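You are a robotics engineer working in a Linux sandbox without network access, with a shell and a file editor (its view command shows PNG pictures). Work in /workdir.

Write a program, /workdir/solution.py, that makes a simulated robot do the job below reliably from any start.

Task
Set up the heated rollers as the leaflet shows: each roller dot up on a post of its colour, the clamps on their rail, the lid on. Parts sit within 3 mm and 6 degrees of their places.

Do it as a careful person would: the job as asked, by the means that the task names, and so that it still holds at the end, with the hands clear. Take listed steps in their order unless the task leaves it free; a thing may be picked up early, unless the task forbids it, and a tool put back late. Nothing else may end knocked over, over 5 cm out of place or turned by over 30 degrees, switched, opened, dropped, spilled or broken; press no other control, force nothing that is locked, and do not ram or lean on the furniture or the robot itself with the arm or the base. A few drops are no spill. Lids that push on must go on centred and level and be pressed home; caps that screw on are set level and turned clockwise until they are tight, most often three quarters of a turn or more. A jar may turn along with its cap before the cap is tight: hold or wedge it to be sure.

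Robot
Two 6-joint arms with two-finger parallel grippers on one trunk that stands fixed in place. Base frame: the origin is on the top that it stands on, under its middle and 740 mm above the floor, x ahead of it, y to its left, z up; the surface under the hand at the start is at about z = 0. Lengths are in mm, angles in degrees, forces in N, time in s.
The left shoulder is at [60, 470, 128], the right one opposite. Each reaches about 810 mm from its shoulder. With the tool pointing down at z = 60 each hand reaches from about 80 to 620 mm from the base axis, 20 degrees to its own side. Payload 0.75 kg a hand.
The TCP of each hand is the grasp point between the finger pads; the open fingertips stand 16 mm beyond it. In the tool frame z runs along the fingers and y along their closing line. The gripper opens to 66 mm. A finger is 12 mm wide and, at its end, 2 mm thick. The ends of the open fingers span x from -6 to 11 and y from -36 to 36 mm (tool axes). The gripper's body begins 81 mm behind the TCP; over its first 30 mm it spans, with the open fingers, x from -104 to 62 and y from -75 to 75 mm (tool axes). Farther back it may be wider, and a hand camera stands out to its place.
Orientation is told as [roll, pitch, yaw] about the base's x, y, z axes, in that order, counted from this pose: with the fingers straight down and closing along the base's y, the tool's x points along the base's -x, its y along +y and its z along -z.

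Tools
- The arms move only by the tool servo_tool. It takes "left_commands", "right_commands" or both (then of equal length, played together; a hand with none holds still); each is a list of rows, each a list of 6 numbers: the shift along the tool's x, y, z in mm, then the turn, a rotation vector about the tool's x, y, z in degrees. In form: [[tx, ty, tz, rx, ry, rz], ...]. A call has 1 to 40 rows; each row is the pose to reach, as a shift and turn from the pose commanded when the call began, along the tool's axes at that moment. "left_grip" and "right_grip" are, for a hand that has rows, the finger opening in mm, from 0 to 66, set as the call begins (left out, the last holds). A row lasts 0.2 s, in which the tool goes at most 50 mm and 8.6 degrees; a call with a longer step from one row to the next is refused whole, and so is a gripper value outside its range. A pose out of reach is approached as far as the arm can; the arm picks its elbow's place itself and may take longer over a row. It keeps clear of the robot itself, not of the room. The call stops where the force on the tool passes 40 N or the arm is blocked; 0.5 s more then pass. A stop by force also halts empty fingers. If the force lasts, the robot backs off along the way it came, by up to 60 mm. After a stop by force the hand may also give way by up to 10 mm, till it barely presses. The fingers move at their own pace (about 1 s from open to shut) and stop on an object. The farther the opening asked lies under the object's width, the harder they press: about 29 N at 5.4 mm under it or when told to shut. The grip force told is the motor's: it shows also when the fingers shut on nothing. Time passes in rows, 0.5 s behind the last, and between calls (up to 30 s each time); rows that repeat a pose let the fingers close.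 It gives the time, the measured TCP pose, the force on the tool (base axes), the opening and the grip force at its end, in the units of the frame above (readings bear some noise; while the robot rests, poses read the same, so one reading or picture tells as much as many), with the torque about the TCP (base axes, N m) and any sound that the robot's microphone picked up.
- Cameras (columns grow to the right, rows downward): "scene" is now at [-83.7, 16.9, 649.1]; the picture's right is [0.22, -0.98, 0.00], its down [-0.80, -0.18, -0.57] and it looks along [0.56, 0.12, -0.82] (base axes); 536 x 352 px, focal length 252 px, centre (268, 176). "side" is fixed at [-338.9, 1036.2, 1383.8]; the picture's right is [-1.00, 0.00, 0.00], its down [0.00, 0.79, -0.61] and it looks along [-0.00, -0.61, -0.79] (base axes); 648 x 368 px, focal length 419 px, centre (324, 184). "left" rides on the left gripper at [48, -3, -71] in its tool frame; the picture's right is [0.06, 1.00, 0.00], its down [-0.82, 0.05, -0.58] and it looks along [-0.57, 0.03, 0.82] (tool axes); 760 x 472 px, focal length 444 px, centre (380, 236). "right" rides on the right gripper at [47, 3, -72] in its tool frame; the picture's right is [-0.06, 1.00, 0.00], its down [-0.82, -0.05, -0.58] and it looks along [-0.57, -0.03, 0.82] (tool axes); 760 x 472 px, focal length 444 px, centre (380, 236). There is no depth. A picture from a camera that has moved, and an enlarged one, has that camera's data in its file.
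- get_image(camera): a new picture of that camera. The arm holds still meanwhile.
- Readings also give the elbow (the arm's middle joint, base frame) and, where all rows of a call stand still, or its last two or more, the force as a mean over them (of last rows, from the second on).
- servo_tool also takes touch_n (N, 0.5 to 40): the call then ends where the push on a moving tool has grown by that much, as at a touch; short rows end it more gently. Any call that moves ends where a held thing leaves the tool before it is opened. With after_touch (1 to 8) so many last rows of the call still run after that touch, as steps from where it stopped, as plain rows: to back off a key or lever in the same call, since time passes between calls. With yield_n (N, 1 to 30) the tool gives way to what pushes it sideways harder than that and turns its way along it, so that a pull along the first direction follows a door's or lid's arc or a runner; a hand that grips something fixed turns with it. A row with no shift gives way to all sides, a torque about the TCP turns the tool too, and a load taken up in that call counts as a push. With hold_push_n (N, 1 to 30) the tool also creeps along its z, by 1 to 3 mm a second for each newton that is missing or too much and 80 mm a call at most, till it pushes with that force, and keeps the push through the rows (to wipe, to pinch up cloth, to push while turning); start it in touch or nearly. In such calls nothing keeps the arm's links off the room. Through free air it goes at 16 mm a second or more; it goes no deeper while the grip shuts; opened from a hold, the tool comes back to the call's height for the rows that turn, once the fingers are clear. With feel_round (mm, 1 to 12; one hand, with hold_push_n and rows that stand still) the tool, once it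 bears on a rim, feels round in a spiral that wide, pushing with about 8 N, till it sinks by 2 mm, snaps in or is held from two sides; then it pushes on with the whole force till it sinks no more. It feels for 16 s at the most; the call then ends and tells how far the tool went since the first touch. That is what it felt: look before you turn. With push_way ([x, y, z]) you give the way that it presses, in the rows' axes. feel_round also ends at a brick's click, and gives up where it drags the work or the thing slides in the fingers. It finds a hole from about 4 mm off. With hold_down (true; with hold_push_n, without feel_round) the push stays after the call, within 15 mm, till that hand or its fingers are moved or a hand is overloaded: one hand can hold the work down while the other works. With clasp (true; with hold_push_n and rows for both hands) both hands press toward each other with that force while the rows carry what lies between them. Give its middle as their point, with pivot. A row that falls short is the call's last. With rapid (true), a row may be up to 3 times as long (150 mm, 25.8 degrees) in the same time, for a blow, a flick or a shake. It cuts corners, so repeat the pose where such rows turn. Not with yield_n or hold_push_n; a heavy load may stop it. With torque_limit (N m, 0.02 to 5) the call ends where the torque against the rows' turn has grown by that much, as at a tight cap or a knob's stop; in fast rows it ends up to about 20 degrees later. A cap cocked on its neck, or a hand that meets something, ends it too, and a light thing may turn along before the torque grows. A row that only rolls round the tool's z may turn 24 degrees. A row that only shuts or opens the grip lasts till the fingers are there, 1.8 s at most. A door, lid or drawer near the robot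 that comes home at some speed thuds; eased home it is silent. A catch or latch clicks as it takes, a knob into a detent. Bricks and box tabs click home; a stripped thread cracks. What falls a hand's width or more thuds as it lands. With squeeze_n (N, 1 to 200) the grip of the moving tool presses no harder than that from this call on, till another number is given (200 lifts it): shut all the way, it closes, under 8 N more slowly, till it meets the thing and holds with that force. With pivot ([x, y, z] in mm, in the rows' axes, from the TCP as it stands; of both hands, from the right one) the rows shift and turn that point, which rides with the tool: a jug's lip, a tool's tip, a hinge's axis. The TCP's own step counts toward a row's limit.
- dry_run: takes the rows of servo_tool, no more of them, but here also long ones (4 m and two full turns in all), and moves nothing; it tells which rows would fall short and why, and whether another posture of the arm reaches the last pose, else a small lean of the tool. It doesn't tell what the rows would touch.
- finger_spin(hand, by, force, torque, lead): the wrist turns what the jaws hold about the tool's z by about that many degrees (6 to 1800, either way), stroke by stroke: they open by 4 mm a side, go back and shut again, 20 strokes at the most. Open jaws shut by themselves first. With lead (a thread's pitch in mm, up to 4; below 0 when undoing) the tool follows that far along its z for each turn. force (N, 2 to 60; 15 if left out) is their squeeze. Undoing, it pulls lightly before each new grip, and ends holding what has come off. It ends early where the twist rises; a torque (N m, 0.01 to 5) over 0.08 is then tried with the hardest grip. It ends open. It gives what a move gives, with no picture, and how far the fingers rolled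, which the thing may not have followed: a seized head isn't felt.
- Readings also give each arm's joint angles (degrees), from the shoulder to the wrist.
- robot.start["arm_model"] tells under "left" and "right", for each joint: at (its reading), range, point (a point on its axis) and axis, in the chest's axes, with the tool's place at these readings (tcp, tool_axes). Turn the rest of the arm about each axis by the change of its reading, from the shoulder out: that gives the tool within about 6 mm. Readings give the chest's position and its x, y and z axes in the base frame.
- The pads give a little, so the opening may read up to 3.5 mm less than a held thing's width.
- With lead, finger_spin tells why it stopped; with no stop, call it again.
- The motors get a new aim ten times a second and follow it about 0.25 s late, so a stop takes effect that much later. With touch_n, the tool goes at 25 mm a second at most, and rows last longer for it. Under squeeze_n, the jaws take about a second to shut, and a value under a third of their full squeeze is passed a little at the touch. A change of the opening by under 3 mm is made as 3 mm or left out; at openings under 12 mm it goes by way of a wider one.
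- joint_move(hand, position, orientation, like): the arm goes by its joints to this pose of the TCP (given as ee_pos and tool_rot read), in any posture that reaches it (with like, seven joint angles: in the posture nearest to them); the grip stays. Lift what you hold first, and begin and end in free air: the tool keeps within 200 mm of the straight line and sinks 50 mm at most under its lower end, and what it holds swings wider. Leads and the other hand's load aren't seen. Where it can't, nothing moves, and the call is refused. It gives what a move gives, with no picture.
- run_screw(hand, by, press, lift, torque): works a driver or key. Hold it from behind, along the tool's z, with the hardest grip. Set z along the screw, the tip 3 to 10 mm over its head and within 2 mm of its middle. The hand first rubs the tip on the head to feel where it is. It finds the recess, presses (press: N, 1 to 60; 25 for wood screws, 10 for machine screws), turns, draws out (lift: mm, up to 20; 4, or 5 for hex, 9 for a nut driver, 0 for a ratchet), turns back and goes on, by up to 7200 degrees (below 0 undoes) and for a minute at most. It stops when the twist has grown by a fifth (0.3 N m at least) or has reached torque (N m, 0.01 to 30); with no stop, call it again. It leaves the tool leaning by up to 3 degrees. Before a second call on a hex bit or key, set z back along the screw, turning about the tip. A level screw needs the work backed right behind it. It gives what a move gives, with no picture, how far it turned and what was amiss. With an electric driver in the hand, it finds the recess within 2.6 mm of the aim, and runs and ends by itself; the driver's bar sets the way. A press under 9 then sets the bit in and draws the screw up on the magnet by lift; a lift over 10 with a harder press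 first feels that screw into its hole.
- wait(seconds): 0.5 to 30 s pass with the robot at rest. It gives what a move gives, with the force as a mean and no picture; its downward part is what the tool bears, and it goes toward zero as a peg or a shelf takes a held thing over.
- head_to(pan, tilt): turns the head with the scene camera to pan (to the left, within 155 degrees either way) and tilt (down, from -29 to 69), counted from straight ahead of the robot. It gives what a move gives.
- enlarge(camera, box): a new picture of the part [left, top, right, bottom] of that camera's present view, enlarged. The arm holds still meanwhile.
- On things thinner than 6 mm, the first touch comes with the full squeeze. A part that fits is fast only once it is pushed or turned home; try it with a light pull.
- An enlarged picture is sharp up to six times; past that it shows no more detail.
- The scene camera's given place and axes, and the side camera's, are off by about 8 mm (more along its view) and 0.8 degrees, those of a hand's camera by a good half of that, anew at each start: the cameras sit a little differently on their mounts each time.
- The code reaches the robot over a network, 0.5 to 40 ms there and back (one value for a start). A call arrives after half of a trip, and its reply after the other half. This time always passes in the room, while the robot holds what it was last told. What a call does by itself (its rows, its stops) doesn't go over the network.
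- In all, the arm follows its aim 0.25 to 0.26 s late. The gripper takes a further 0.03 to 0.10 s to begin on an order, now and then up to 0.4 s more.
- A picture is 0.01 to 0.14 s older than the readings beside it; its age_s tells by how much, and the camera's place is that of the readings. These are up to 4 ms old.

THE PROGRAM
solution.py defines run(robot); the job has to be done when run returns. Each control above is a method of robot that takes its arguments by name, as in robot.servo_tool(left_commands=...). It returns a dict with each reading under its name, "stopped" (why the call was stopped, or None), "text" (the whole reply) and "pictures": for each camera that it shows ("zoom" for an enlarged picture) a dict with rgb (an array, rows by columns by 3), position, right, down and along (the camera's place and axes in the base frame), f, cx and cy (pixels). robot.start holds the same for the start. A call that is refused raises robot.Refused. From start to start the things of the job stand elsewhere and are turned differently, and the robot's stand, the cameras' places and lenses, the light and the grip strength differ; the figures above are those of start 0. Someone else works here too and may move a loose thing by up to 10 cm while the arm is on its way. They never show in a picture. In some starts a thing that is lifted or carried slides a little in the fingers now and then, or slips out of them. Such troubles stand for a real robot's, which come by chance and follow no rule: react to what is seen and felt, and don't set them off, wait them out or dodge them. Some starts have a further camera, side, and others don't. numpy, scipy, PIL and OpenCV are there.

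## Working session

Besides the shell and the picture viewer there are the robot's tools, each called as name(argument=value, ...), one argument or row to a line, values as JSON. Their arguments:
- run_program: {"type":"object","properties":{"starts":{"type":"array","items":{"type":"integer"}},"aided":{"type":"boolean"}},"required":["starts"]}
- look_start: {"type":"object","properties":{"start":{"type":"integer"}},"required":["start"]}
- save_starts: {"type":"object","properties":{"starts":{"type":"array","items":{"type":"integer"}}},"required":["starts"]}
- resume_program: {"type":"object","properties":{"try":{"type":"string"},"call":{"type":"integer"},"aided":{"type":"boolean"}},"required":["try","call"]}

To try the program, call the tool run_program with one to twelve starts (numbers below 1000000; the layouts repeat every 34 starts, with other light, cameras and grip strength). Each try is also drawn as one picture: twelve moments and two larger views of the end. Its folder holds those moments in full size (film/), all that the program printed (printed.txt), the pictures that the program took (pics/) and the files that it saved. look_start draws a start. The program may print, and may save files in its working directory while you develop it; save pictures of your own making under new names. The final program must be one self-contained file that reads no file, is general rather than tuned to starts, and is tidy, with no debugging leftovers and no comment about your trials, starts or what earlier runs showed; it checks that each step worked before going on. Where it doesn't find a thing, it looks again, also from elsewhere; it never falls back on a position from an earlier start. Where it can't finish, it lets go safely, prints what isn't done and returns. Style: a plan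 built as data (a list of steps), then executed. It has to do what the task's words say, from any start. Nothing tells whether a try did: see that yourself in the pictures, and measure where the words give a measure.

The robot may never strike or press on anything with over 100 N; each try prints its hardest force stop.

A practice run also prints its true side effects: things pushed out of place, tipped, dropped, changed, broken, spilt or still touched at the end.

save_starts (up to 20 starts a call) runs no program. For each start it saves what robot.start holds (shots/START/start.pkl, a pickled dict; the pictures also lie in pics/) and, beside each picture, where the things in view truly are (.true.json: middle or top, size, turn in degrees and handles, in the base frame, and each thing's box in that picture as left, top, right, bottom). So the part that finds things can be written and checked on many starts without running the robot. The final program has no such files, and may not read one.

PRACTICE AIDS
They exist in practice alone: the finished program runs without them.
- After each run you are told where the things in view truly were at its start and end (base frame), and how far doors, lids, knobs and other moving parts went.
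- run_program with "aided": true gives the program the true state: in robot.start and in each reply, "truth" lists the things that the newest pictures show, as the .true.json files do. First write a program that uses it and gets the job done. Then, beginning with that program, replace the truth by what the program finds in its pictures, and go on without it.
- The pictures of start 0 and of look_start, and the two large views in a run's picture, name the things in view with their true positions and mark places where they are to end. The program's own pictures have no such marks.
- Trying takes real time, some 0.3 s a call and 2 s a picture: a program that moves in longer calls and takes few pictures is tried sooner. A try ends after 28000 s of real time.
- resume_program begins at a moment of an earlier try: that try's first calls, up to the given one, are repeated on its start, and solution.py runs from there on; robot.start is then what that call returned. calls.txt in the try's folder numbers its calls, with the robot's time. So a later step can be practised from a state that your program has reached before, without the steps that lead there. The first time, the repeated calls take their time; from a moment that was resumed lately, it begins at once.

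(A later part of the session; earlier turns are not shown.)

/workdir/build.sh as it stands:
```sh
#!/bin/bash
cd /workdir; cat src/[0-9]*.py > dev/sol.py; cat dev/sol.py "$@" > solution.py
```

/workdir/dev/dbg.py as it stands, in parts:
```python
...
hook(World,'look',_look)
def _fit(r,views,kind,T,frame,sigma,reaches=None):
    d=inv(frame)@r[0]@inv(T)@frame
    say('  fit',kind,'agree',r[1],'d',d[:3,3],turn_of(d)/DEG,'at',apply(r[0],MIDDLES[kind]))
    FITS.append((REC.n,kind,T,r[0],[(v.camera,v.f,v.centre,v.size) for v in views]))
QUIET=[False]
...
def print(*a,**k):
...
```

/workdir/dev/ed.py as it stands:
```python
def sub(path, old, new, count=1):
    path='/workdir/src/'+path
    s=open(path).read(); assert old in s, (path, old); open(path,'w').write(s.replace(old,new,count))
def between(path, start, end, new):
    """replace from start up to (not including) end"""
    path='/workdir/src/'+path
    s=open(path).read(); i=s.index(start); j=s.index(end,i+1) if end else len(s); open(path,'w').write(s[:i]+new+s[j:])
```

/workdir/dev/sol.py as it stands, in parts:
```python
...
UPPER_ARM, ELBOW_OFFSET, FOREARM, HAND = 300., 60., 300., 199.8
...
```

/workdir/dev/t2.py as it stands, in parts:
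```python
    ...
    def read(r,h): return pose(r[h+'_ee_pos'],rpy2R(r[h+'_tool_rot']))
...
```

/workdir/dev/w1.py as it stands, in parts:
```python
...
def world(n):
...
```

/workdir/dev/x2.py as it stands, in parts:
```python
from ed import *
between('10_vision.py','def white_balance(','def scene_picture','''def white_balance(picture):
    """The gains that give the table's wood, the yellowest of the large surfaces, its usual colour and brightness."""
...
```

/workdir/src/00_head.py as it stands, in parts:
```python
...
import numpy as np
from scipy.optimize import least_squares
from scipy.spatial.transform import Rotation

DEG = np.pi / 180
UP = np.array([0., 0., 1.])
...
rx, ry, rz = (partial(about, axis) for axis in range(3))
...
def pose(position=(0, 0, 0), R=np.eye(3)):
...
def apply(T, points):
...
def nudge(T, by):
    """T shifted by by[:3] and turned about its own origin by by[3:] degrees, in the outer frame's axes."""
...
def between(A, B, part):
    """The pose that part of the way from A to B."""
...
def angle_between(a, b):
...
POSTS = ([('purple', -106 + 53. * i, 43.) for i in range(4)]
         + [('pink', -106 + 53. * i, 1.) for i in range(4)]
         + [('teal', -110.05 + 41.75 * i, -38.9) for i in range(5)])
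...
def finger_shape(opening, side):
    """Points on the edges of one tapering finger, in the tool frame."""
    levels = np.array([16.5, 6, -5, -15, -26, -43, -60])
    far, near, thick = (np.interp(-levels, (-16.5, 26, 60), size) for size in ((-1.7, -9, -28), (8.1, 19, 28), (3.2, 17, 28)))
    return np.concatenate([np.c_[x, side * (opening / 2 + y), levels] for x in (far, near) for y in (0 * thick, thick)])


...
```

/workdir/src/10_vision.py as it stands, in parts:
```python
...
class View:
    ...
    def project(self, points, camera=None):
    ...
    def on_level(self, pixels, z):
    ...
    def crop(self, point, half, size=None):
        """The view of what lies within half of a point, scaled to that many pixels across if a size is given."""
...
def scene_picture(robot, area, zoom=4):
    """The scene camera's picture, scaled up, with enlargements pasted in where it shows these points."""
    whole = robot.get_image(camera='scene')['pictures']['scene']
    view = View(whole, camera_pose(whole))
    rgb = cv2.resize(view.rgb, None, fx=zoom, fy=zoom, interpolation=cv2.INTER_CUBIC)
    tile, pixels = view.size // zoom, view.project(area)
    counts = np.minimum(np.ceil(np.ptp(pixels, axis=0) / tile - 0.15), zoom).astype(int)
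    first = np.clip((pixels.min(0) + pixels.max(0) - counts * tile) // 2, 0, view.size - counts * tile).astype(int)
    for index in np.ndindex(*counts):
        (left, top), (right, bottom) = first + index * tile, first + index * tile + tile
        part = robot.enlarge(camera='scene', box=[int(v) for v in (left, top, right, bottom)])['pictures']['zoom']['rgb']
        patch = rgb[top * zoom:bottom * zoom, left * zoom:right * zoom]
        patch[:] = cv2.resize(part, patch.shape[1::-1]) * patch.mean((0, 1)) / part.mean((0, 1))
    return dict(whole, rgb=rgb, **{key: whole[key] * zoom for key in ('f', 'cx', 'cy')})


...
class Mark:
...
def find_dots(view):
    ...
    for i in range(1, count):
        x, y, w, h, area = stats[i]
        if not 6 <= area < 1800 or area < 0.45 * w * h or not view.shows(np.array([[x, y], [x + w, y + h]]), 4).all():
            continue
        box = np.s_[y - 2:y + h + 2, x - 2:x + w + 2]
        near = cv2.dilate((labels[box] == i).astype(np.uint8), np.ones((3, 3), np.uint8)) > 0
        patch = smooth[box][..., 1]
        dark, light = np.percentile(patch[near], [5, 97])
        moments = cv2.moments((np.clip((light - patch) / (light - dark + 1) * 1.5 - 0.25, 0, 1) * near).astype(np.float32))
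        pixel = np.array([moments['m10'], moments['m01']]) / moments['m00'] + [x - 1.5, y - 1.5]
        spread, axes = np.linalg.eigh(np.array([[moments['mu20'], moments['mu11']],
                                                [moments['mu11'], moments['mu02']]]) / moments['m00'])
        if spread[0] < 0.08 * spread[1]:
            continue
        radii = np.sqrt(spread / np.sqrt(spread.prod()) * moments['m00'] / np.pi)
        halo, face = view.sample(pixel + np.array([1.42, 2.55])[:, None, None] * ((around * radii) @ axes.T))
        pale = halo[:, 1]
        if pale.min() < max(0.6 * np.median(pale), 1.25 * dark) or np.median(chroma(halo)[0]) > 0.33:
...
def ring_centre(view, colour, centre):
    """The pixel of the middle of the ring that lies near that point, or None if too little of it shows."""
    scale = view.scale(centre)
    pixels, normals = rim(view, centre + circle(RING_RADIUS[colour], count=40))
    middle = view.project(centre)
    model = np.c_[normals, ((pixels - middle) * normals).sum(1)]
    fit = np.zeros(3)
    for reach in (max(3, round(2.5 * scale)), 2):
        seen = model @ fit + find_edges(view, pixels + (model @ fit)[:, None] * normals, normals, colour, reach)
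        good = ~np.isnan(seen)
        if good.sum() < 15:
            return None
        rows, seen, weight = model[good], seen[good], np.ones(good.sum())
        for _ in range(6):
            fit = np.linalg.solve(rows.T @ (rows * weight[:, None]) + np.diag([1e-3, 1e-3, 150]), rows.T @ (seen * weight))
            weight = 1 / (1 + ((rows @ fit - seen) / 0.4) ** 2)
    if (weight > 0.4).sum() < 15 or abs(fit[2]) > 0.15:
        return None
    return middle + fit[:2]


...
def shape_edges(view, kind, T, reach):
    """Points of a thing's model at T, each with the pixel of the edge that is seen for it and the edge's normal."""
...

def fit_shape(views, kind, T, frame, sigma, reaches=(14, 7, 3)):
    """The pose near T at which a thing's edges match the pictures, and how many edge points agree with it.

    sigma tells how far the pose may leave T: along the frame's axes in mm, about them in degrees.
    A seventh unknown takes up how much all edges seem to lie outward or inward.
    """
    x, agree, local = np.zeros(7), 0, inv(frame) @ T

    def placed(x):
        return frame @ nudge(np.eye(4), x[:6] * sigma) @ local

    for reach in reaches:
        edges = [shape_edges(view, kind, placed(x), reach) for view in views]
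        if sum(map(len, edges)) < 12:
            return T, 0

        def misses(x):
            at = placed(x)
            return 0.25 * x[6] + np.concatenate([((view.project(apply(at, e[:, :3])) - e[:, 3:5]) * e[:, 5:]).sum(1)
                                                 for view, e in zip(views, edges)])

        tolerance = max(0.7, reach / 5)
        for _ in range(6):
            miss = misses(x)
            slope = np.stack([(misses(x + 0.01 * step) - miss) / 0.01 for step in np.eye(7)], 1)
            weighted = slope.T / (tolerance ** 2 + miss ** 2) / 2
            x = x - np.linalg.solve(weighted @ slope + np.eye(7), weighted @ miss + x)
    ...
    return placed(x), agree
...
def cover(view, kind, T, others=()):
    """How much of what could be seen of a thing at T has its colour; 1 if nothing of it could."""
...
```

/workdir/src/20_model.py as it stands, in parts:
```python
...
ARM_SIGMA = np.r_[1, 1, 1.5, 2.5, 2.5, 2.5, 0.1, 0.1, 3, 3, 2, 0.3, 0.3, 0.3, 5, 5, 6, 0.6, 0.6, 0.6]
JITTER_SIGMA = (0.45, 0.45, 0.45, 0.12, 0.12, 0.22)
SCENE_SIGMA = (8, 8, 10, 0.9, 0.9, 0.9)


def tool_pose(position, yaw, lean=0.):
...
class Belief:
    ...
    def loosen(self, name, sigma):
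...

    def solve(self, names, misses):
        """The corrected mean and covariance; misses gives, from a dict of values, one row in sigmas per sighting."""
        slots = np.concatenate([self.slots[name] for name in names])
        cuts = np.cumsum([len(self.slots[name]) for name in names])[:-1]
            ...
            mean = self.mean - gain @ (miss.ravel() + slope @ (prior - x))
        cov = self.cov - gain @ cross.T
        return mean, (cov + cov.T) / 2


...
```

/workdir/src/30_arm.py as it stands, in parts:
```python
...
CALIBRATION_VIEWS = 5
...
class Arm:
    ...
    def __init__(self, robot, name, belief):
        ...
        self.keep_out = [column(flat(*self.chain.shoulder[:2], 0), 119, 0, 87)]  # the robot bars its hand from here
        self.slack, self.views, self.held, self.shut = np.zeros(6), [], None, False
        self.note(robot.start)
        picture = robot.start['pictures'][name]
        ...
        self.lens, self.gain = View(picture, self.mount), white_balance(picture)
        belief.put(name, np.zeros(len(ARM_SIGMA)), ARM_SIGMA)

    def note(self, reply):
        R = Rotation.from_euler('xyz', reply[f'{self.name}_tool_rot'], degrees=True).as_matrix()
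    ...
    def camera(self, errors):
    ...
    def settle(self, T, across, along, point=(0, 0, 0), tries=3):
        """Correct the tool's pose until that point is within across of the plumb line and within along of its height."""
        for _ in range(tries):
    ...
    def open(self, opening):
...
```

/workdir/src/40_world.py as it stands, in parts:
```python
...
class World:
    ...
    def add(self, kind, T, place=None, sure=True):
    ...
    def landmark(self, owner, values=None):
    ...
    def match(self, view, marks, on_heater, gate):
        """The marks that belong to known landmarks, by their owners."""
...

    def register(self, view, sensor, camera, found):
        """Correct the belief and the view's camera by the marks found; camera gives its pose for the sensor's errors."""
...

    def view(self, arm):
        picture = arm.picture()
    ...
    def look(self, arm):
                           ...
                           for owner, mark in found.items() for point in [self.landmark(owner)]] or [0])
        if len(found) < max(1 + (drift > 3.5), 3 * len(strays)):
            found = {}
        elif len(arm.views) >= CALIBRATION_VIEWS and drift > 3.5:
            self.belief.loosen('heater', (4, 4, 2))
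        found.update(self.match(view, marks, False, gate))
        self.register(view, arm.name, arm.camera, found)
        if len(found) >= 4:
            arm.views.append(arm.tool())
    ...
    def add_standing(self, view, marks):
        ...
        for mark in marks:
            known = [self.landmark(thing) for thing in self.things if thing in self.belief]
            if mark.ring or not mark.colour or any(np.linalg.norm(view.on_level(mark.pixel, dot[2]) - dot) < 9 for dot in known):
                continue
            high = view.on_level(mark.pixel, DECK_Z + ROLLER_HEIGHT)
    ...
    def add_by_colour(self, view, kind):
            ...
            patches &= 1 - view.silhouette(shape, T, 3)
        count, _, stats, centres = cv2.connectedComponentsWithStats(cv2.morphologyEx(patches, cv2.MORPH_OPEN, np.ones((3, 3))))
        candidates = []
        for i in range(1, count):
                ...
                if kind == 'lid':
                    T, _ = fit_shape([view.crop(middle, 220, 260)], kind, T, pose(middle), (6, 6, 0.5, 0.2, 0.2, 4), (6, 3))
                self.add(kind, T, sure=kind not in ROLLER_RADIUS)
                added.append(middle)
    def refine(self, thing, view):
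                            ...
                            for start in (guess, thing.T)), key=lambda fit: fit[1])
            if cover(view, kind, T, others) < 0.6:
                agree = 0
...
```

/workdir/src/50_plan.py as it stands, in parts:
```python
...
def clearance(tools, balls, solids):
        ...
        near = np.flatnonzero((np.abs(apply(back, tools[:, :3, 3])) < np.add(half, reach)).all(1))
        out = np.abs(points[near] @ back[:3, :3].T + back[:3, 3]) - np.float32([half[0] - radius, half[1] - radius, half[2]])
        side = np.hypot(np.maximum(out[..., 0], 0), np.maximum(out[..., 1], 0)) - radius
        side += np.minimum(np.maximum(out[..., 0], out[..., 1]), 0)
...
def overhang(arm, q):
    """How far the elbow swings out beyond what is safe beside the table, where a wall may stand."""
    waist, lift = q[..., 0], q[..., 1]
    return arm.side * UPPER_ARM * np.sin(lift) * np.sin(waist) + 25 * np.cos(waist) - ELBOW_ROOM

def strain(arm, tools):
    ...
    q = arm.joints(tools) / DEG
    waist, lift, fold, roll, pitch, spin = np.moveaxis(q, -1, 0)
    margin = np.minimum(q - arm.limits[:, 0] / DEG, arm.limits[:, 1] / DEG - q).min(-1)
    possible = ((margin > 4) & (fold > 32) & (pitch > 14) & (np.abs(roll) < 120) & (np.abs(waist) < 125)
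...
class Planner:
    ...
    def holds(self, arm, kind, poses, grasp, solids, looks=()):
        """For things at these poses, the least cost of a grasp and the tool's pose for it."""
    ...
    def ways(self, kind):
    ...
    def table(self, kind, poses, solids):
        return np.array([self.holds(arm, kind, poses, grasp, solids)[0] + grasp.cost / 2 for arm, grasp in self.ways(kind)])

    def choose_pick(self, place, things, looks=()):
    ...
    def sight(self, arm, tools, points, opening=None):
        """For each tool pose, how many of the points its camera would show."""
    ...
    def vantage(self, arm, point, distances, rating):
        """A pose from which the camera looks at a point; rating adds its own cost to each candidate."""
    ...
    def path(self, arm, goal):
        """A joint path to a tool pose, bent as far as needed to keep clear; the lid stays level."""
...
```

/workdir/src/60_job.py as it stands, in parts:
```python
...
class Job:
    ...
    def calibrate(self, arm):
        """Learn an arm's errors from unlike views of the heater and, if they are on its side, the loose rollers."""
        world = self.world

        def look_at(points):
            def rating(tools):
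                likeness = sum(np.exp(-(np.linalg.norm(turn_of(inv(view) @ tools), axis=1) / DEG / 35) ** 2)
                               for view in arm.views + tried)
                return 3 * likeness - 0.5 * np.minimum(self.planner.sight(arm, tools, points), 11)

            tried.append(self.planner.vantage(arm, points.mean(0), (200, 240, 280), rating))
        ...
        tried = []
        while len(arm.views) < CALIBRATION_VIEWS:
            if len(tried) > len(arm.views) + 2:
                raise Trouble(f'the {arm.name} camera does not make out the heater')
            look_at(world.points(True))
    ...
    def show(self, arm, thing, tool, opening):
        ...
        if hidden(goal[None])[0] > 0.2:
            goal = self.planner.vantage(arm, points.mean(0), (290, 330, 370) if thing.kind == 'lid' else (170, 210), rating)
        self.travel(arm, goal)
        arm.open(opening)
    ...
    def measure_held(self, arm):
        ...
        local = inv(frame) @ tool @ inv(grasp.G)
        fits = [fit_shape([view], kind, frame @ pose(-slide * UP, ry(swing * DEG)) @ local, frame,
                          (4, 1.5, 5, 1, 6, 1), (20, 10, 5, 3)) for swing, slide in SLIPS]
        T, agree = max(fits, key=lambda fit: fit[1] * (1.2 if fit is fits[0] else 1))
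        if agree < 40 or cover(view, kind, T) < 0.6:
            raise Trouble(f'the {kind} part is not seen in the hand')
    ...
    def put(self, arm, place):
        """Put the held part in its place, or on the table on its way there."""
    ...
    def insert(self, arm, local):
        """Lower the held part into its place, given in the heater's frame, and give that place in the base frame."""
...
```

```bash
cd /workdir && python - <<'E'
import sys; sys.path.insert(0,'dev')
from ed import *
sub('20_model.py','''    def solve(self, names, misses):
        """The corrected mean and covariance; misses gives, from a dict of values, one row in sigmas per sighting."""
''','''    def correct(self, names, misses, limit):
        """Take in sightings, unless their median miss stays over the limit; tell whether they were taken in.

        misses gives, from a dict of the named values, one row in sigmas for each sighting.
        """
''')
sub('20_model.py','''        cov = self.cov - gain @ cross.T
        return mean, (cov + cov.T) / 2
''','''        if np.median(np.linalg.norm(at(mean[slots]), axis=1)) > limit:
            return False
        cov = self.cov - gain @ cross.T
        self.mean, self.cov = mean, (cov + cov.T) / 2
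        return True
''')
sub('30_arm.py','''        self.slack, self.views, self.held, self.shut = np.zeros(6), [], None, False
''','''        self.slack, self.held, self.shut = np.zeros(6), None, False
''')
sub('30_arm.py','''        belief.put(name, np.zeros(len(ARM_SIGMA)), ARM_SIGMA)

''','''        self.forget()

    def forget(self):
        """Know nothing of the arm's errors; views will list the tool's poses from which they are learnt."""
        self.belief.put(self.name, np.zeros(len(ARM_SIGMA)), ARM_SIGMA)
        self.views = []

    def calibrated(self):
        return len(self.views) >= CALIBRATION_VIEWS

''')
between('40_world.py','    def register(','    def view(self, arm)','''    def register(self, view, sensor, camera, found, limit=np.inf):
        """Correct the belief and the view's camera by the marks found, if they fit within limit pixels.

        camera gives the camera's pose for the sensor's errors.  The marks that were used are returned.
        """
        self.belief.put('jitter', np.zeros(6), np.multiply(JITTER_SIGMA, 0.2 if sensor == 'scene' else 1))
        pixels = np.array([mark.pixel for mark in found.values()])

        def misses(values):
            points = [self.landmark(owner, values) for owner in found]
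            return (view.project(points, nudge(camera(values[sensor]), values['jitter'])) - pixels) / PIXEL_SIGMA

        names = [sensor, 'jitter', 'heater'] + [owner for owner in found if owner not in POSTS]
        used = found if found and self.belief.correct(names, misses, limit / PIXEL_SIGMA) else {}
        view.camera = nudge(camera(self.belief[sensor]), self.belief['jitter'])
        return used

''')
sub('40_world.py','''        if len(found) < max(1 + (drift > 3.5), 3 * len(strays)):
            found = {}
        elif len(arm.views) >= CALIBRATION_VIEWS and drift > 3.5:
            self.belief.loosen('heater', (4, 4, 2))
        found.update(self.match(view, marks, False, gate))
        self.register(view, arm.name, arm.camera, found)
''','''        if len(found) < max(1 + (drift > 3.5) if arm.calibrated() else 4, 3 * len(strays)):
            found = {}
        elif arm.calibrated() and drift > 3.5:
            self.belief.loosen('heater', (4, 4, 2))
        if found or arm.calibrated():
            found.update(self.match(view, marks, False, gate))
        found = self.register(view, arm.name, arm.camera, found, np.inf if arm.calibrated() else 0.6)
''')
sub('20_model.py','''SCENE_SIGMA = (8, 8, 10, 0.9, 0.9, 0.9)
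''','''SCENE_SIGMA = (8, 8, 10, 0.9, 0.9, 0.9)
PIXEL_SIGMA = 0.4
''')
sub('40_world.py','''            if cover(view, kind, T, others) < 0.6:''','''            if cover(view, kind, T, others) < 0.5:''')
sub('60_job.py','''                return 3 * likeness - 0.5 * np.minimum(self.planner.sight(arm, tools, points), 11)
''','''                slant = angle_between(apply(tools, arm.mount[:3, 3]) - points.mean(0), UP)
                return (3 * likeness + (np.maximum(slant - 30, 0) / 10 / (1 + len(arm.views))) ** 2
                        - 0.5 * np.minimum(self.planner.sight(arm, tools, points), 11))
''')
sub('60_job.py','''        while len(arm.views) < CALIBRATION_VIEWS:
            if len(tried) > len(arm.views) + 2:
''','''        while not arm.calibrated():
            if len(tried) > len(arm.views) + 2:
                arm.forget()
                world.belief.loosen('heater', (4, 4, 2))
''')
sub('60_job.py','''        """Learn an arm's errors from unlike views of the heater and, if they are on its side, the loose rollers."""
''','''        """Learn an arm's errors from unlike views of the heater and, if they are on its side, the loose rollers.

        The first views are steep, as the posts are easily mixed up in a flat one.
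        """
''')
sub('60_job.py','''        if agree < 40 or cover(view, kind, T) < 0.6:''','''        if agree < 30 or cover(view, kind, T) < 0.6:''')
sub('10_vision.py','''def fit_shape(views, kind, T, frame, sigma, reaches=(14, 7, 3)):
    """The pose near T at which a thing's edges match the pictures, and how many edge points agree with it.

    sigma tells how far the pose may leave T: along the frame's axes in mm, about them in degrees.
''','''def fit_shape(view, kind, T, frame, sigma, reaches):
    """The pose near T at which a thing's edges match the picture, and how many edge points agree with it.

    sigma tells how far the pose may leave T: along the frame's axes in mm, about them in degrees.
    reaches tells how far, in pixels, edges are sought in each round.
''')
sub('10_vision.py','''        edges = [shape_edges(view, kind, placed(x), reach) for view in views]
        if sum(map(len, edges)) < 12:
            return T, 0

        def misses(x):
            at = placed(x)
            return 0.25 * x[6] + np.concatenate([((view.project(apply(at, e[:, :3])) - e[:, 3:5]) * e[:, 5:]).sum(1)
                                                 for view, e in zip(views, edges)])
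''','''        points, pixels, normals = np.split(shape_edges(view, kind, placed(x), reach), (3, 5), axis=1)
        if len(points) < 12:
            return T, 0

        def misses(x):
            return 0.25 * x[6] + ((view.project(apply(placed(x), points)) - pixels) * normals).sum(1)
''')
sub('40_world.py','''                    T, _ = fit_shape([view.crop(middle, 220, 260)], kind, T, pose(middle), (6, 6, 0.5, 0.2, 0.2, 4), (6, 3))
''','''                    small = view.crop(middle, 220, 260)
                    T, _ = fit_shape(small, kind, T, pose(middle), (6, 6, 0.5, 0.2, 0.2, 4), (6, 3))
''')
for f in ('src/40_world.py','src/60_job.py'):
    s=open(f).read().replace('fit_shape([view],','fit_shape(view,'); open(f,'w').write(s)
s=open('dev/dbg.py').read()
s=s.replace("def _fit(r,views,kind","def _fit(r,view,kind").replace("for v in views]))","for v in [view]]))")
open('dev/dbg.py','w').write(s)
sub('00_head.py','from scipy.optimize import least_squares\n','')
sub('00_head.py','''    far, near, thick = (np.interp(-levels, (-16.5, 26, 60), size) for size in ((-1.7, -9, -28), (8.1, 19, 28), (3.2, 17, 28)))
''','''    far, near, thick = (np.interp(-levels, (-16.5, 26, 60), size)
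                        for size in ((-1.7, -9, -28), (8.1, 19, 28), (3.2, 17, 28)))
''')
sub('10_vision.py','''        part = robot.enlarge(camera='scene', box=[int(v) for v in (left, top, right, bottom)])['pictures']['zoom']['rgb']
''','''        box = [int(edge) for edge in (left, top, right, bottom)]
        part = robot.enlarge(camera='scene', box=box)['pictures']['zoom']['rgb']
''')
sub('10_vision.py','''        moments = cv2.moments((np.clip((light - patch) / (light - dark + 1) * 1.5 - 0.25, 0, 1) * near).astype(np.float32))
''','''        ink = np.clip((light - patch) / (light - dark + 1) * 1.5 - 0.25, 0, 1) * near
        moments = cv2.moments(ink.astype(np.float32))
''')
sub('10_vision.py','''            fit = np.linalg.solve(rows.T @ (rows * weight[:, None]) + np.diag([1e-3, 1e-3, 150]), rows.T @ (seen * weight))
''','''            weighted = rows.T * weight
            fit = np.linalg.solve(weighted @ rows + np.diag([1e-3, 1e-3, 150]), weighted @ seen)
''')
sub('30_arm.py','''"""Correct the tool's pose until that point is within across of the plumb line and within along of its height."""''',
 '''"""Correct the tool's pose until that point misses by less than across sideways and along in height."""''')
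sub('40_world.py','''            known = [self.landmark(thing) for thing in self.things if thing in self.belief]
            if mark.ring or not mark.colour or any(np.linalg.norm(view.on_level(mark.pixel, dot[2]) - dot) < 9 for dot in known):
''','''            dots = [self.landmark(thing) for thing in self.things if thing in self.belief]
            known = any(np.linalg.norm(view.on_level(mark.pixel, dot[2]) - dot) < 9 for dot in dots)
            if known or mark.ring or not mark.colour:
''')
sub('40_world.py','''        count, _, stats, centres = cv2.connectedComponentsWithStats(cv2.morphologyEx(patches, cv2.MORPH_OPEN, np.ones((3, 3))))
''','''        patches = cv2.morphologyEx(patches, cv2.MORPH_OPEN, np.ones((3, 3)))
        count, _, stats, centres = cv2.connectedComponentsWithStats(patches)
''')
sub('50_plan.py','''        out = np.abs(points[near] @ back[:3, :3].T + back[:3, 3]) - np.float32([half[0] - radius, half[1] - radius, half[2]])
''','''        core = np.float32([half[0] - radius, half[1] - radius, half[2]])
        out = np.abs(points[near] @ back[:3, :3].T + back[:3, 3]) - core
''')
sub('50_plan.py','''        return np.array([self.holds(arm, kind, poses, grasp, solids)[0] + grasp.cost / 2 for arm, grasp in self.ways(kind)])
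''','''        """The cost of holding a part at each of these poses, with a row for each way to hold it."""
        return np.array([self.holds(arm, kind, poses, grasp, solids)[0] + grasp.cost / 2
                         for arm, grasp in self.ways(kind)])
''')
sub('60_job.py','''            goal = self.planner.vantage(arm, points.mean(0), (290, 330, 370) if thing.kind == 'lid' else (170, 210), rating)
''','''            distances = (290, 330, 370) if thing.kind == 'lid' else (170, 210)
            goal = self.planner.vantage(arm, points.mean(0), distances, rating)
''')
sub('60_job.py','''        fits = [fit_shape(view, kind, frame @ pose(-slide * UP, ry(swing * DEG)) @ local, frame,
                          (4''','''        fits = [fit_shape(view, kind, frame @ pose(-slide * UP, ry(swing * DEG)) @ local, frame,
                          (4''')
E
./build.sh dev/dbg.py; awk 'length>120 {print FILENAME": "FNR": "length}' src/*; cat > dev/lint.py <<'E'
import ast,builtins,re,collections
src=''.join(open(f).read() for f in sorted(__import__('glob').glob('/workdir/src/*.py')))
t=ast.parse(src)
words=collections.Counter(re.findall(r'[A-Za-z_]\w*',src))
defs=set()
for n in ast.walk(t):
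    if isinstance(n,(ast.FunctionDef,ast.ClassDef)): defs.add(n.name)
    if isinstance(n,ast.Name) and isinstance(n.ctx,ast.Store): defs.add(n.id)
    if isinstance(n,ast.arg): defs.add(n.arg)
    if isinstance(n,ast.alias): defs.add((n.asname or n.name).split('.')[0])
print('once',[d for d in defs if words[d]==1])
print('undefined',{n.id for n in ast.walk(t) if isinstance(n,ast.Name) and n.id not in defs and not hasattr(builtins,n.id)})
for f in ast.walk(t):
    if isinstance(f,ast.FunctionDef):
        st={n.id for n in ast.walk(f) if isinstance(n,ast.Name) and isinstance(n.ctx,ast.Store)}|{a.arg for a in f.args.args}
        ld={n.id for n in ast.walk(f) if isinstance(n,ast.Name) and isinstance(n.ctx,ast.Load)}
        u=st-ld-{'_','self'}
        if u: print('unused in',f.name,u)
E
python dev/lint.py
```

```text
once ['__contains__', '__getitem__']
undefined {'refusal', 'trouble'}
unused in strain {'lift'}
```

save_starts(
  starts=[34,35,40,41,44,46,49,50,51,53,70],
)

```text
shots/34: start.pkl, pics/000_scene.true.json, pics/000_right.true.json, pics/000_left.true.json, pics/000_side.true.json
shots/35: start.pkl, pics/000_scene.true.json, pics/000_right.true.json, pics/000_left.true.json, pics/000_side.true.json
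shots/40: start.pkl, pics/000_scene.true.json, pics/000_right.true.json, pics/000_left.true.json, pics/000_side.true.json
shots/41: start.pkl, pics/000_scene.true.json, pics/000_right.true.json, pics/000_left.true.json, pics/000_side.true.json
shots/44: start.pkl, pics/000_scene.true.json, pics/000_right.true.json, pics/000_left.true.json, pics/000_side.true.json
shots/46: start.pkl, pics/000_scene.true.json, pics/000_right.true.json, pics/000_left.true.json, pics/000_side.true.json
shots/49: start.pkl, pics/000_scene.true.json, pics/000_right.true.json, pics/000_left.true.json, pics/000_side.true.json
shots/50: start.pkl, pics/000_scene.true.json, pics/000_right.true.json, pics/000_left.true.json, pics/000_side.true.json
shots/51: start.pkl, pics/000_scene.true.json, pics/000_right.true.json, pics/000_left.true.json, pics/000_side.true.json
shots/53: start.pkl, pics/000_scene.true.json, pics/000_right.true.json, pics/000_left.true.json, pics/000_side.true.json
shots/70: start.pkl, pics/000_scene.true.json, pics/000_right.true.json, pics/000_left.true.json, pics/000_side.true.json
```

```bash
cd /workdir && sed -i 's/    waist, lift, fold, roll, pitch, spin = np.moveaxis(q, -1, 0)\n    margin//' src/50_plan.py && python - <<'E'
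import sys; sys.path.insert(0,'dev')
from ed import *
sub('50_plan.py','''    waist, lift, fold, roll, pitch, spin = np.moveaxis(q, -1, 0)
    margin''','''    waist, _, fold, roll, pitch, spin = np.moveaxis(q, -1, 0)
    margin''')
sub('50_plan.py','''    waist, lift = q[..., 0], q[..., 1]
    return arm.side * UPPER_ARM * np.sin(lift) * np.sin(waist)''','''    waist, tilt = q[..., 0], q[..., 1]
    return arm.side * UPPER_ARM * np.sin(tilt) * np.sin(waist)''')
E
./build.sh dev/dbg.py; python dev/lint.py
```

```text
once ['__contains__', '__getitem__']
undefined {'refusal', 'trouble'}
```

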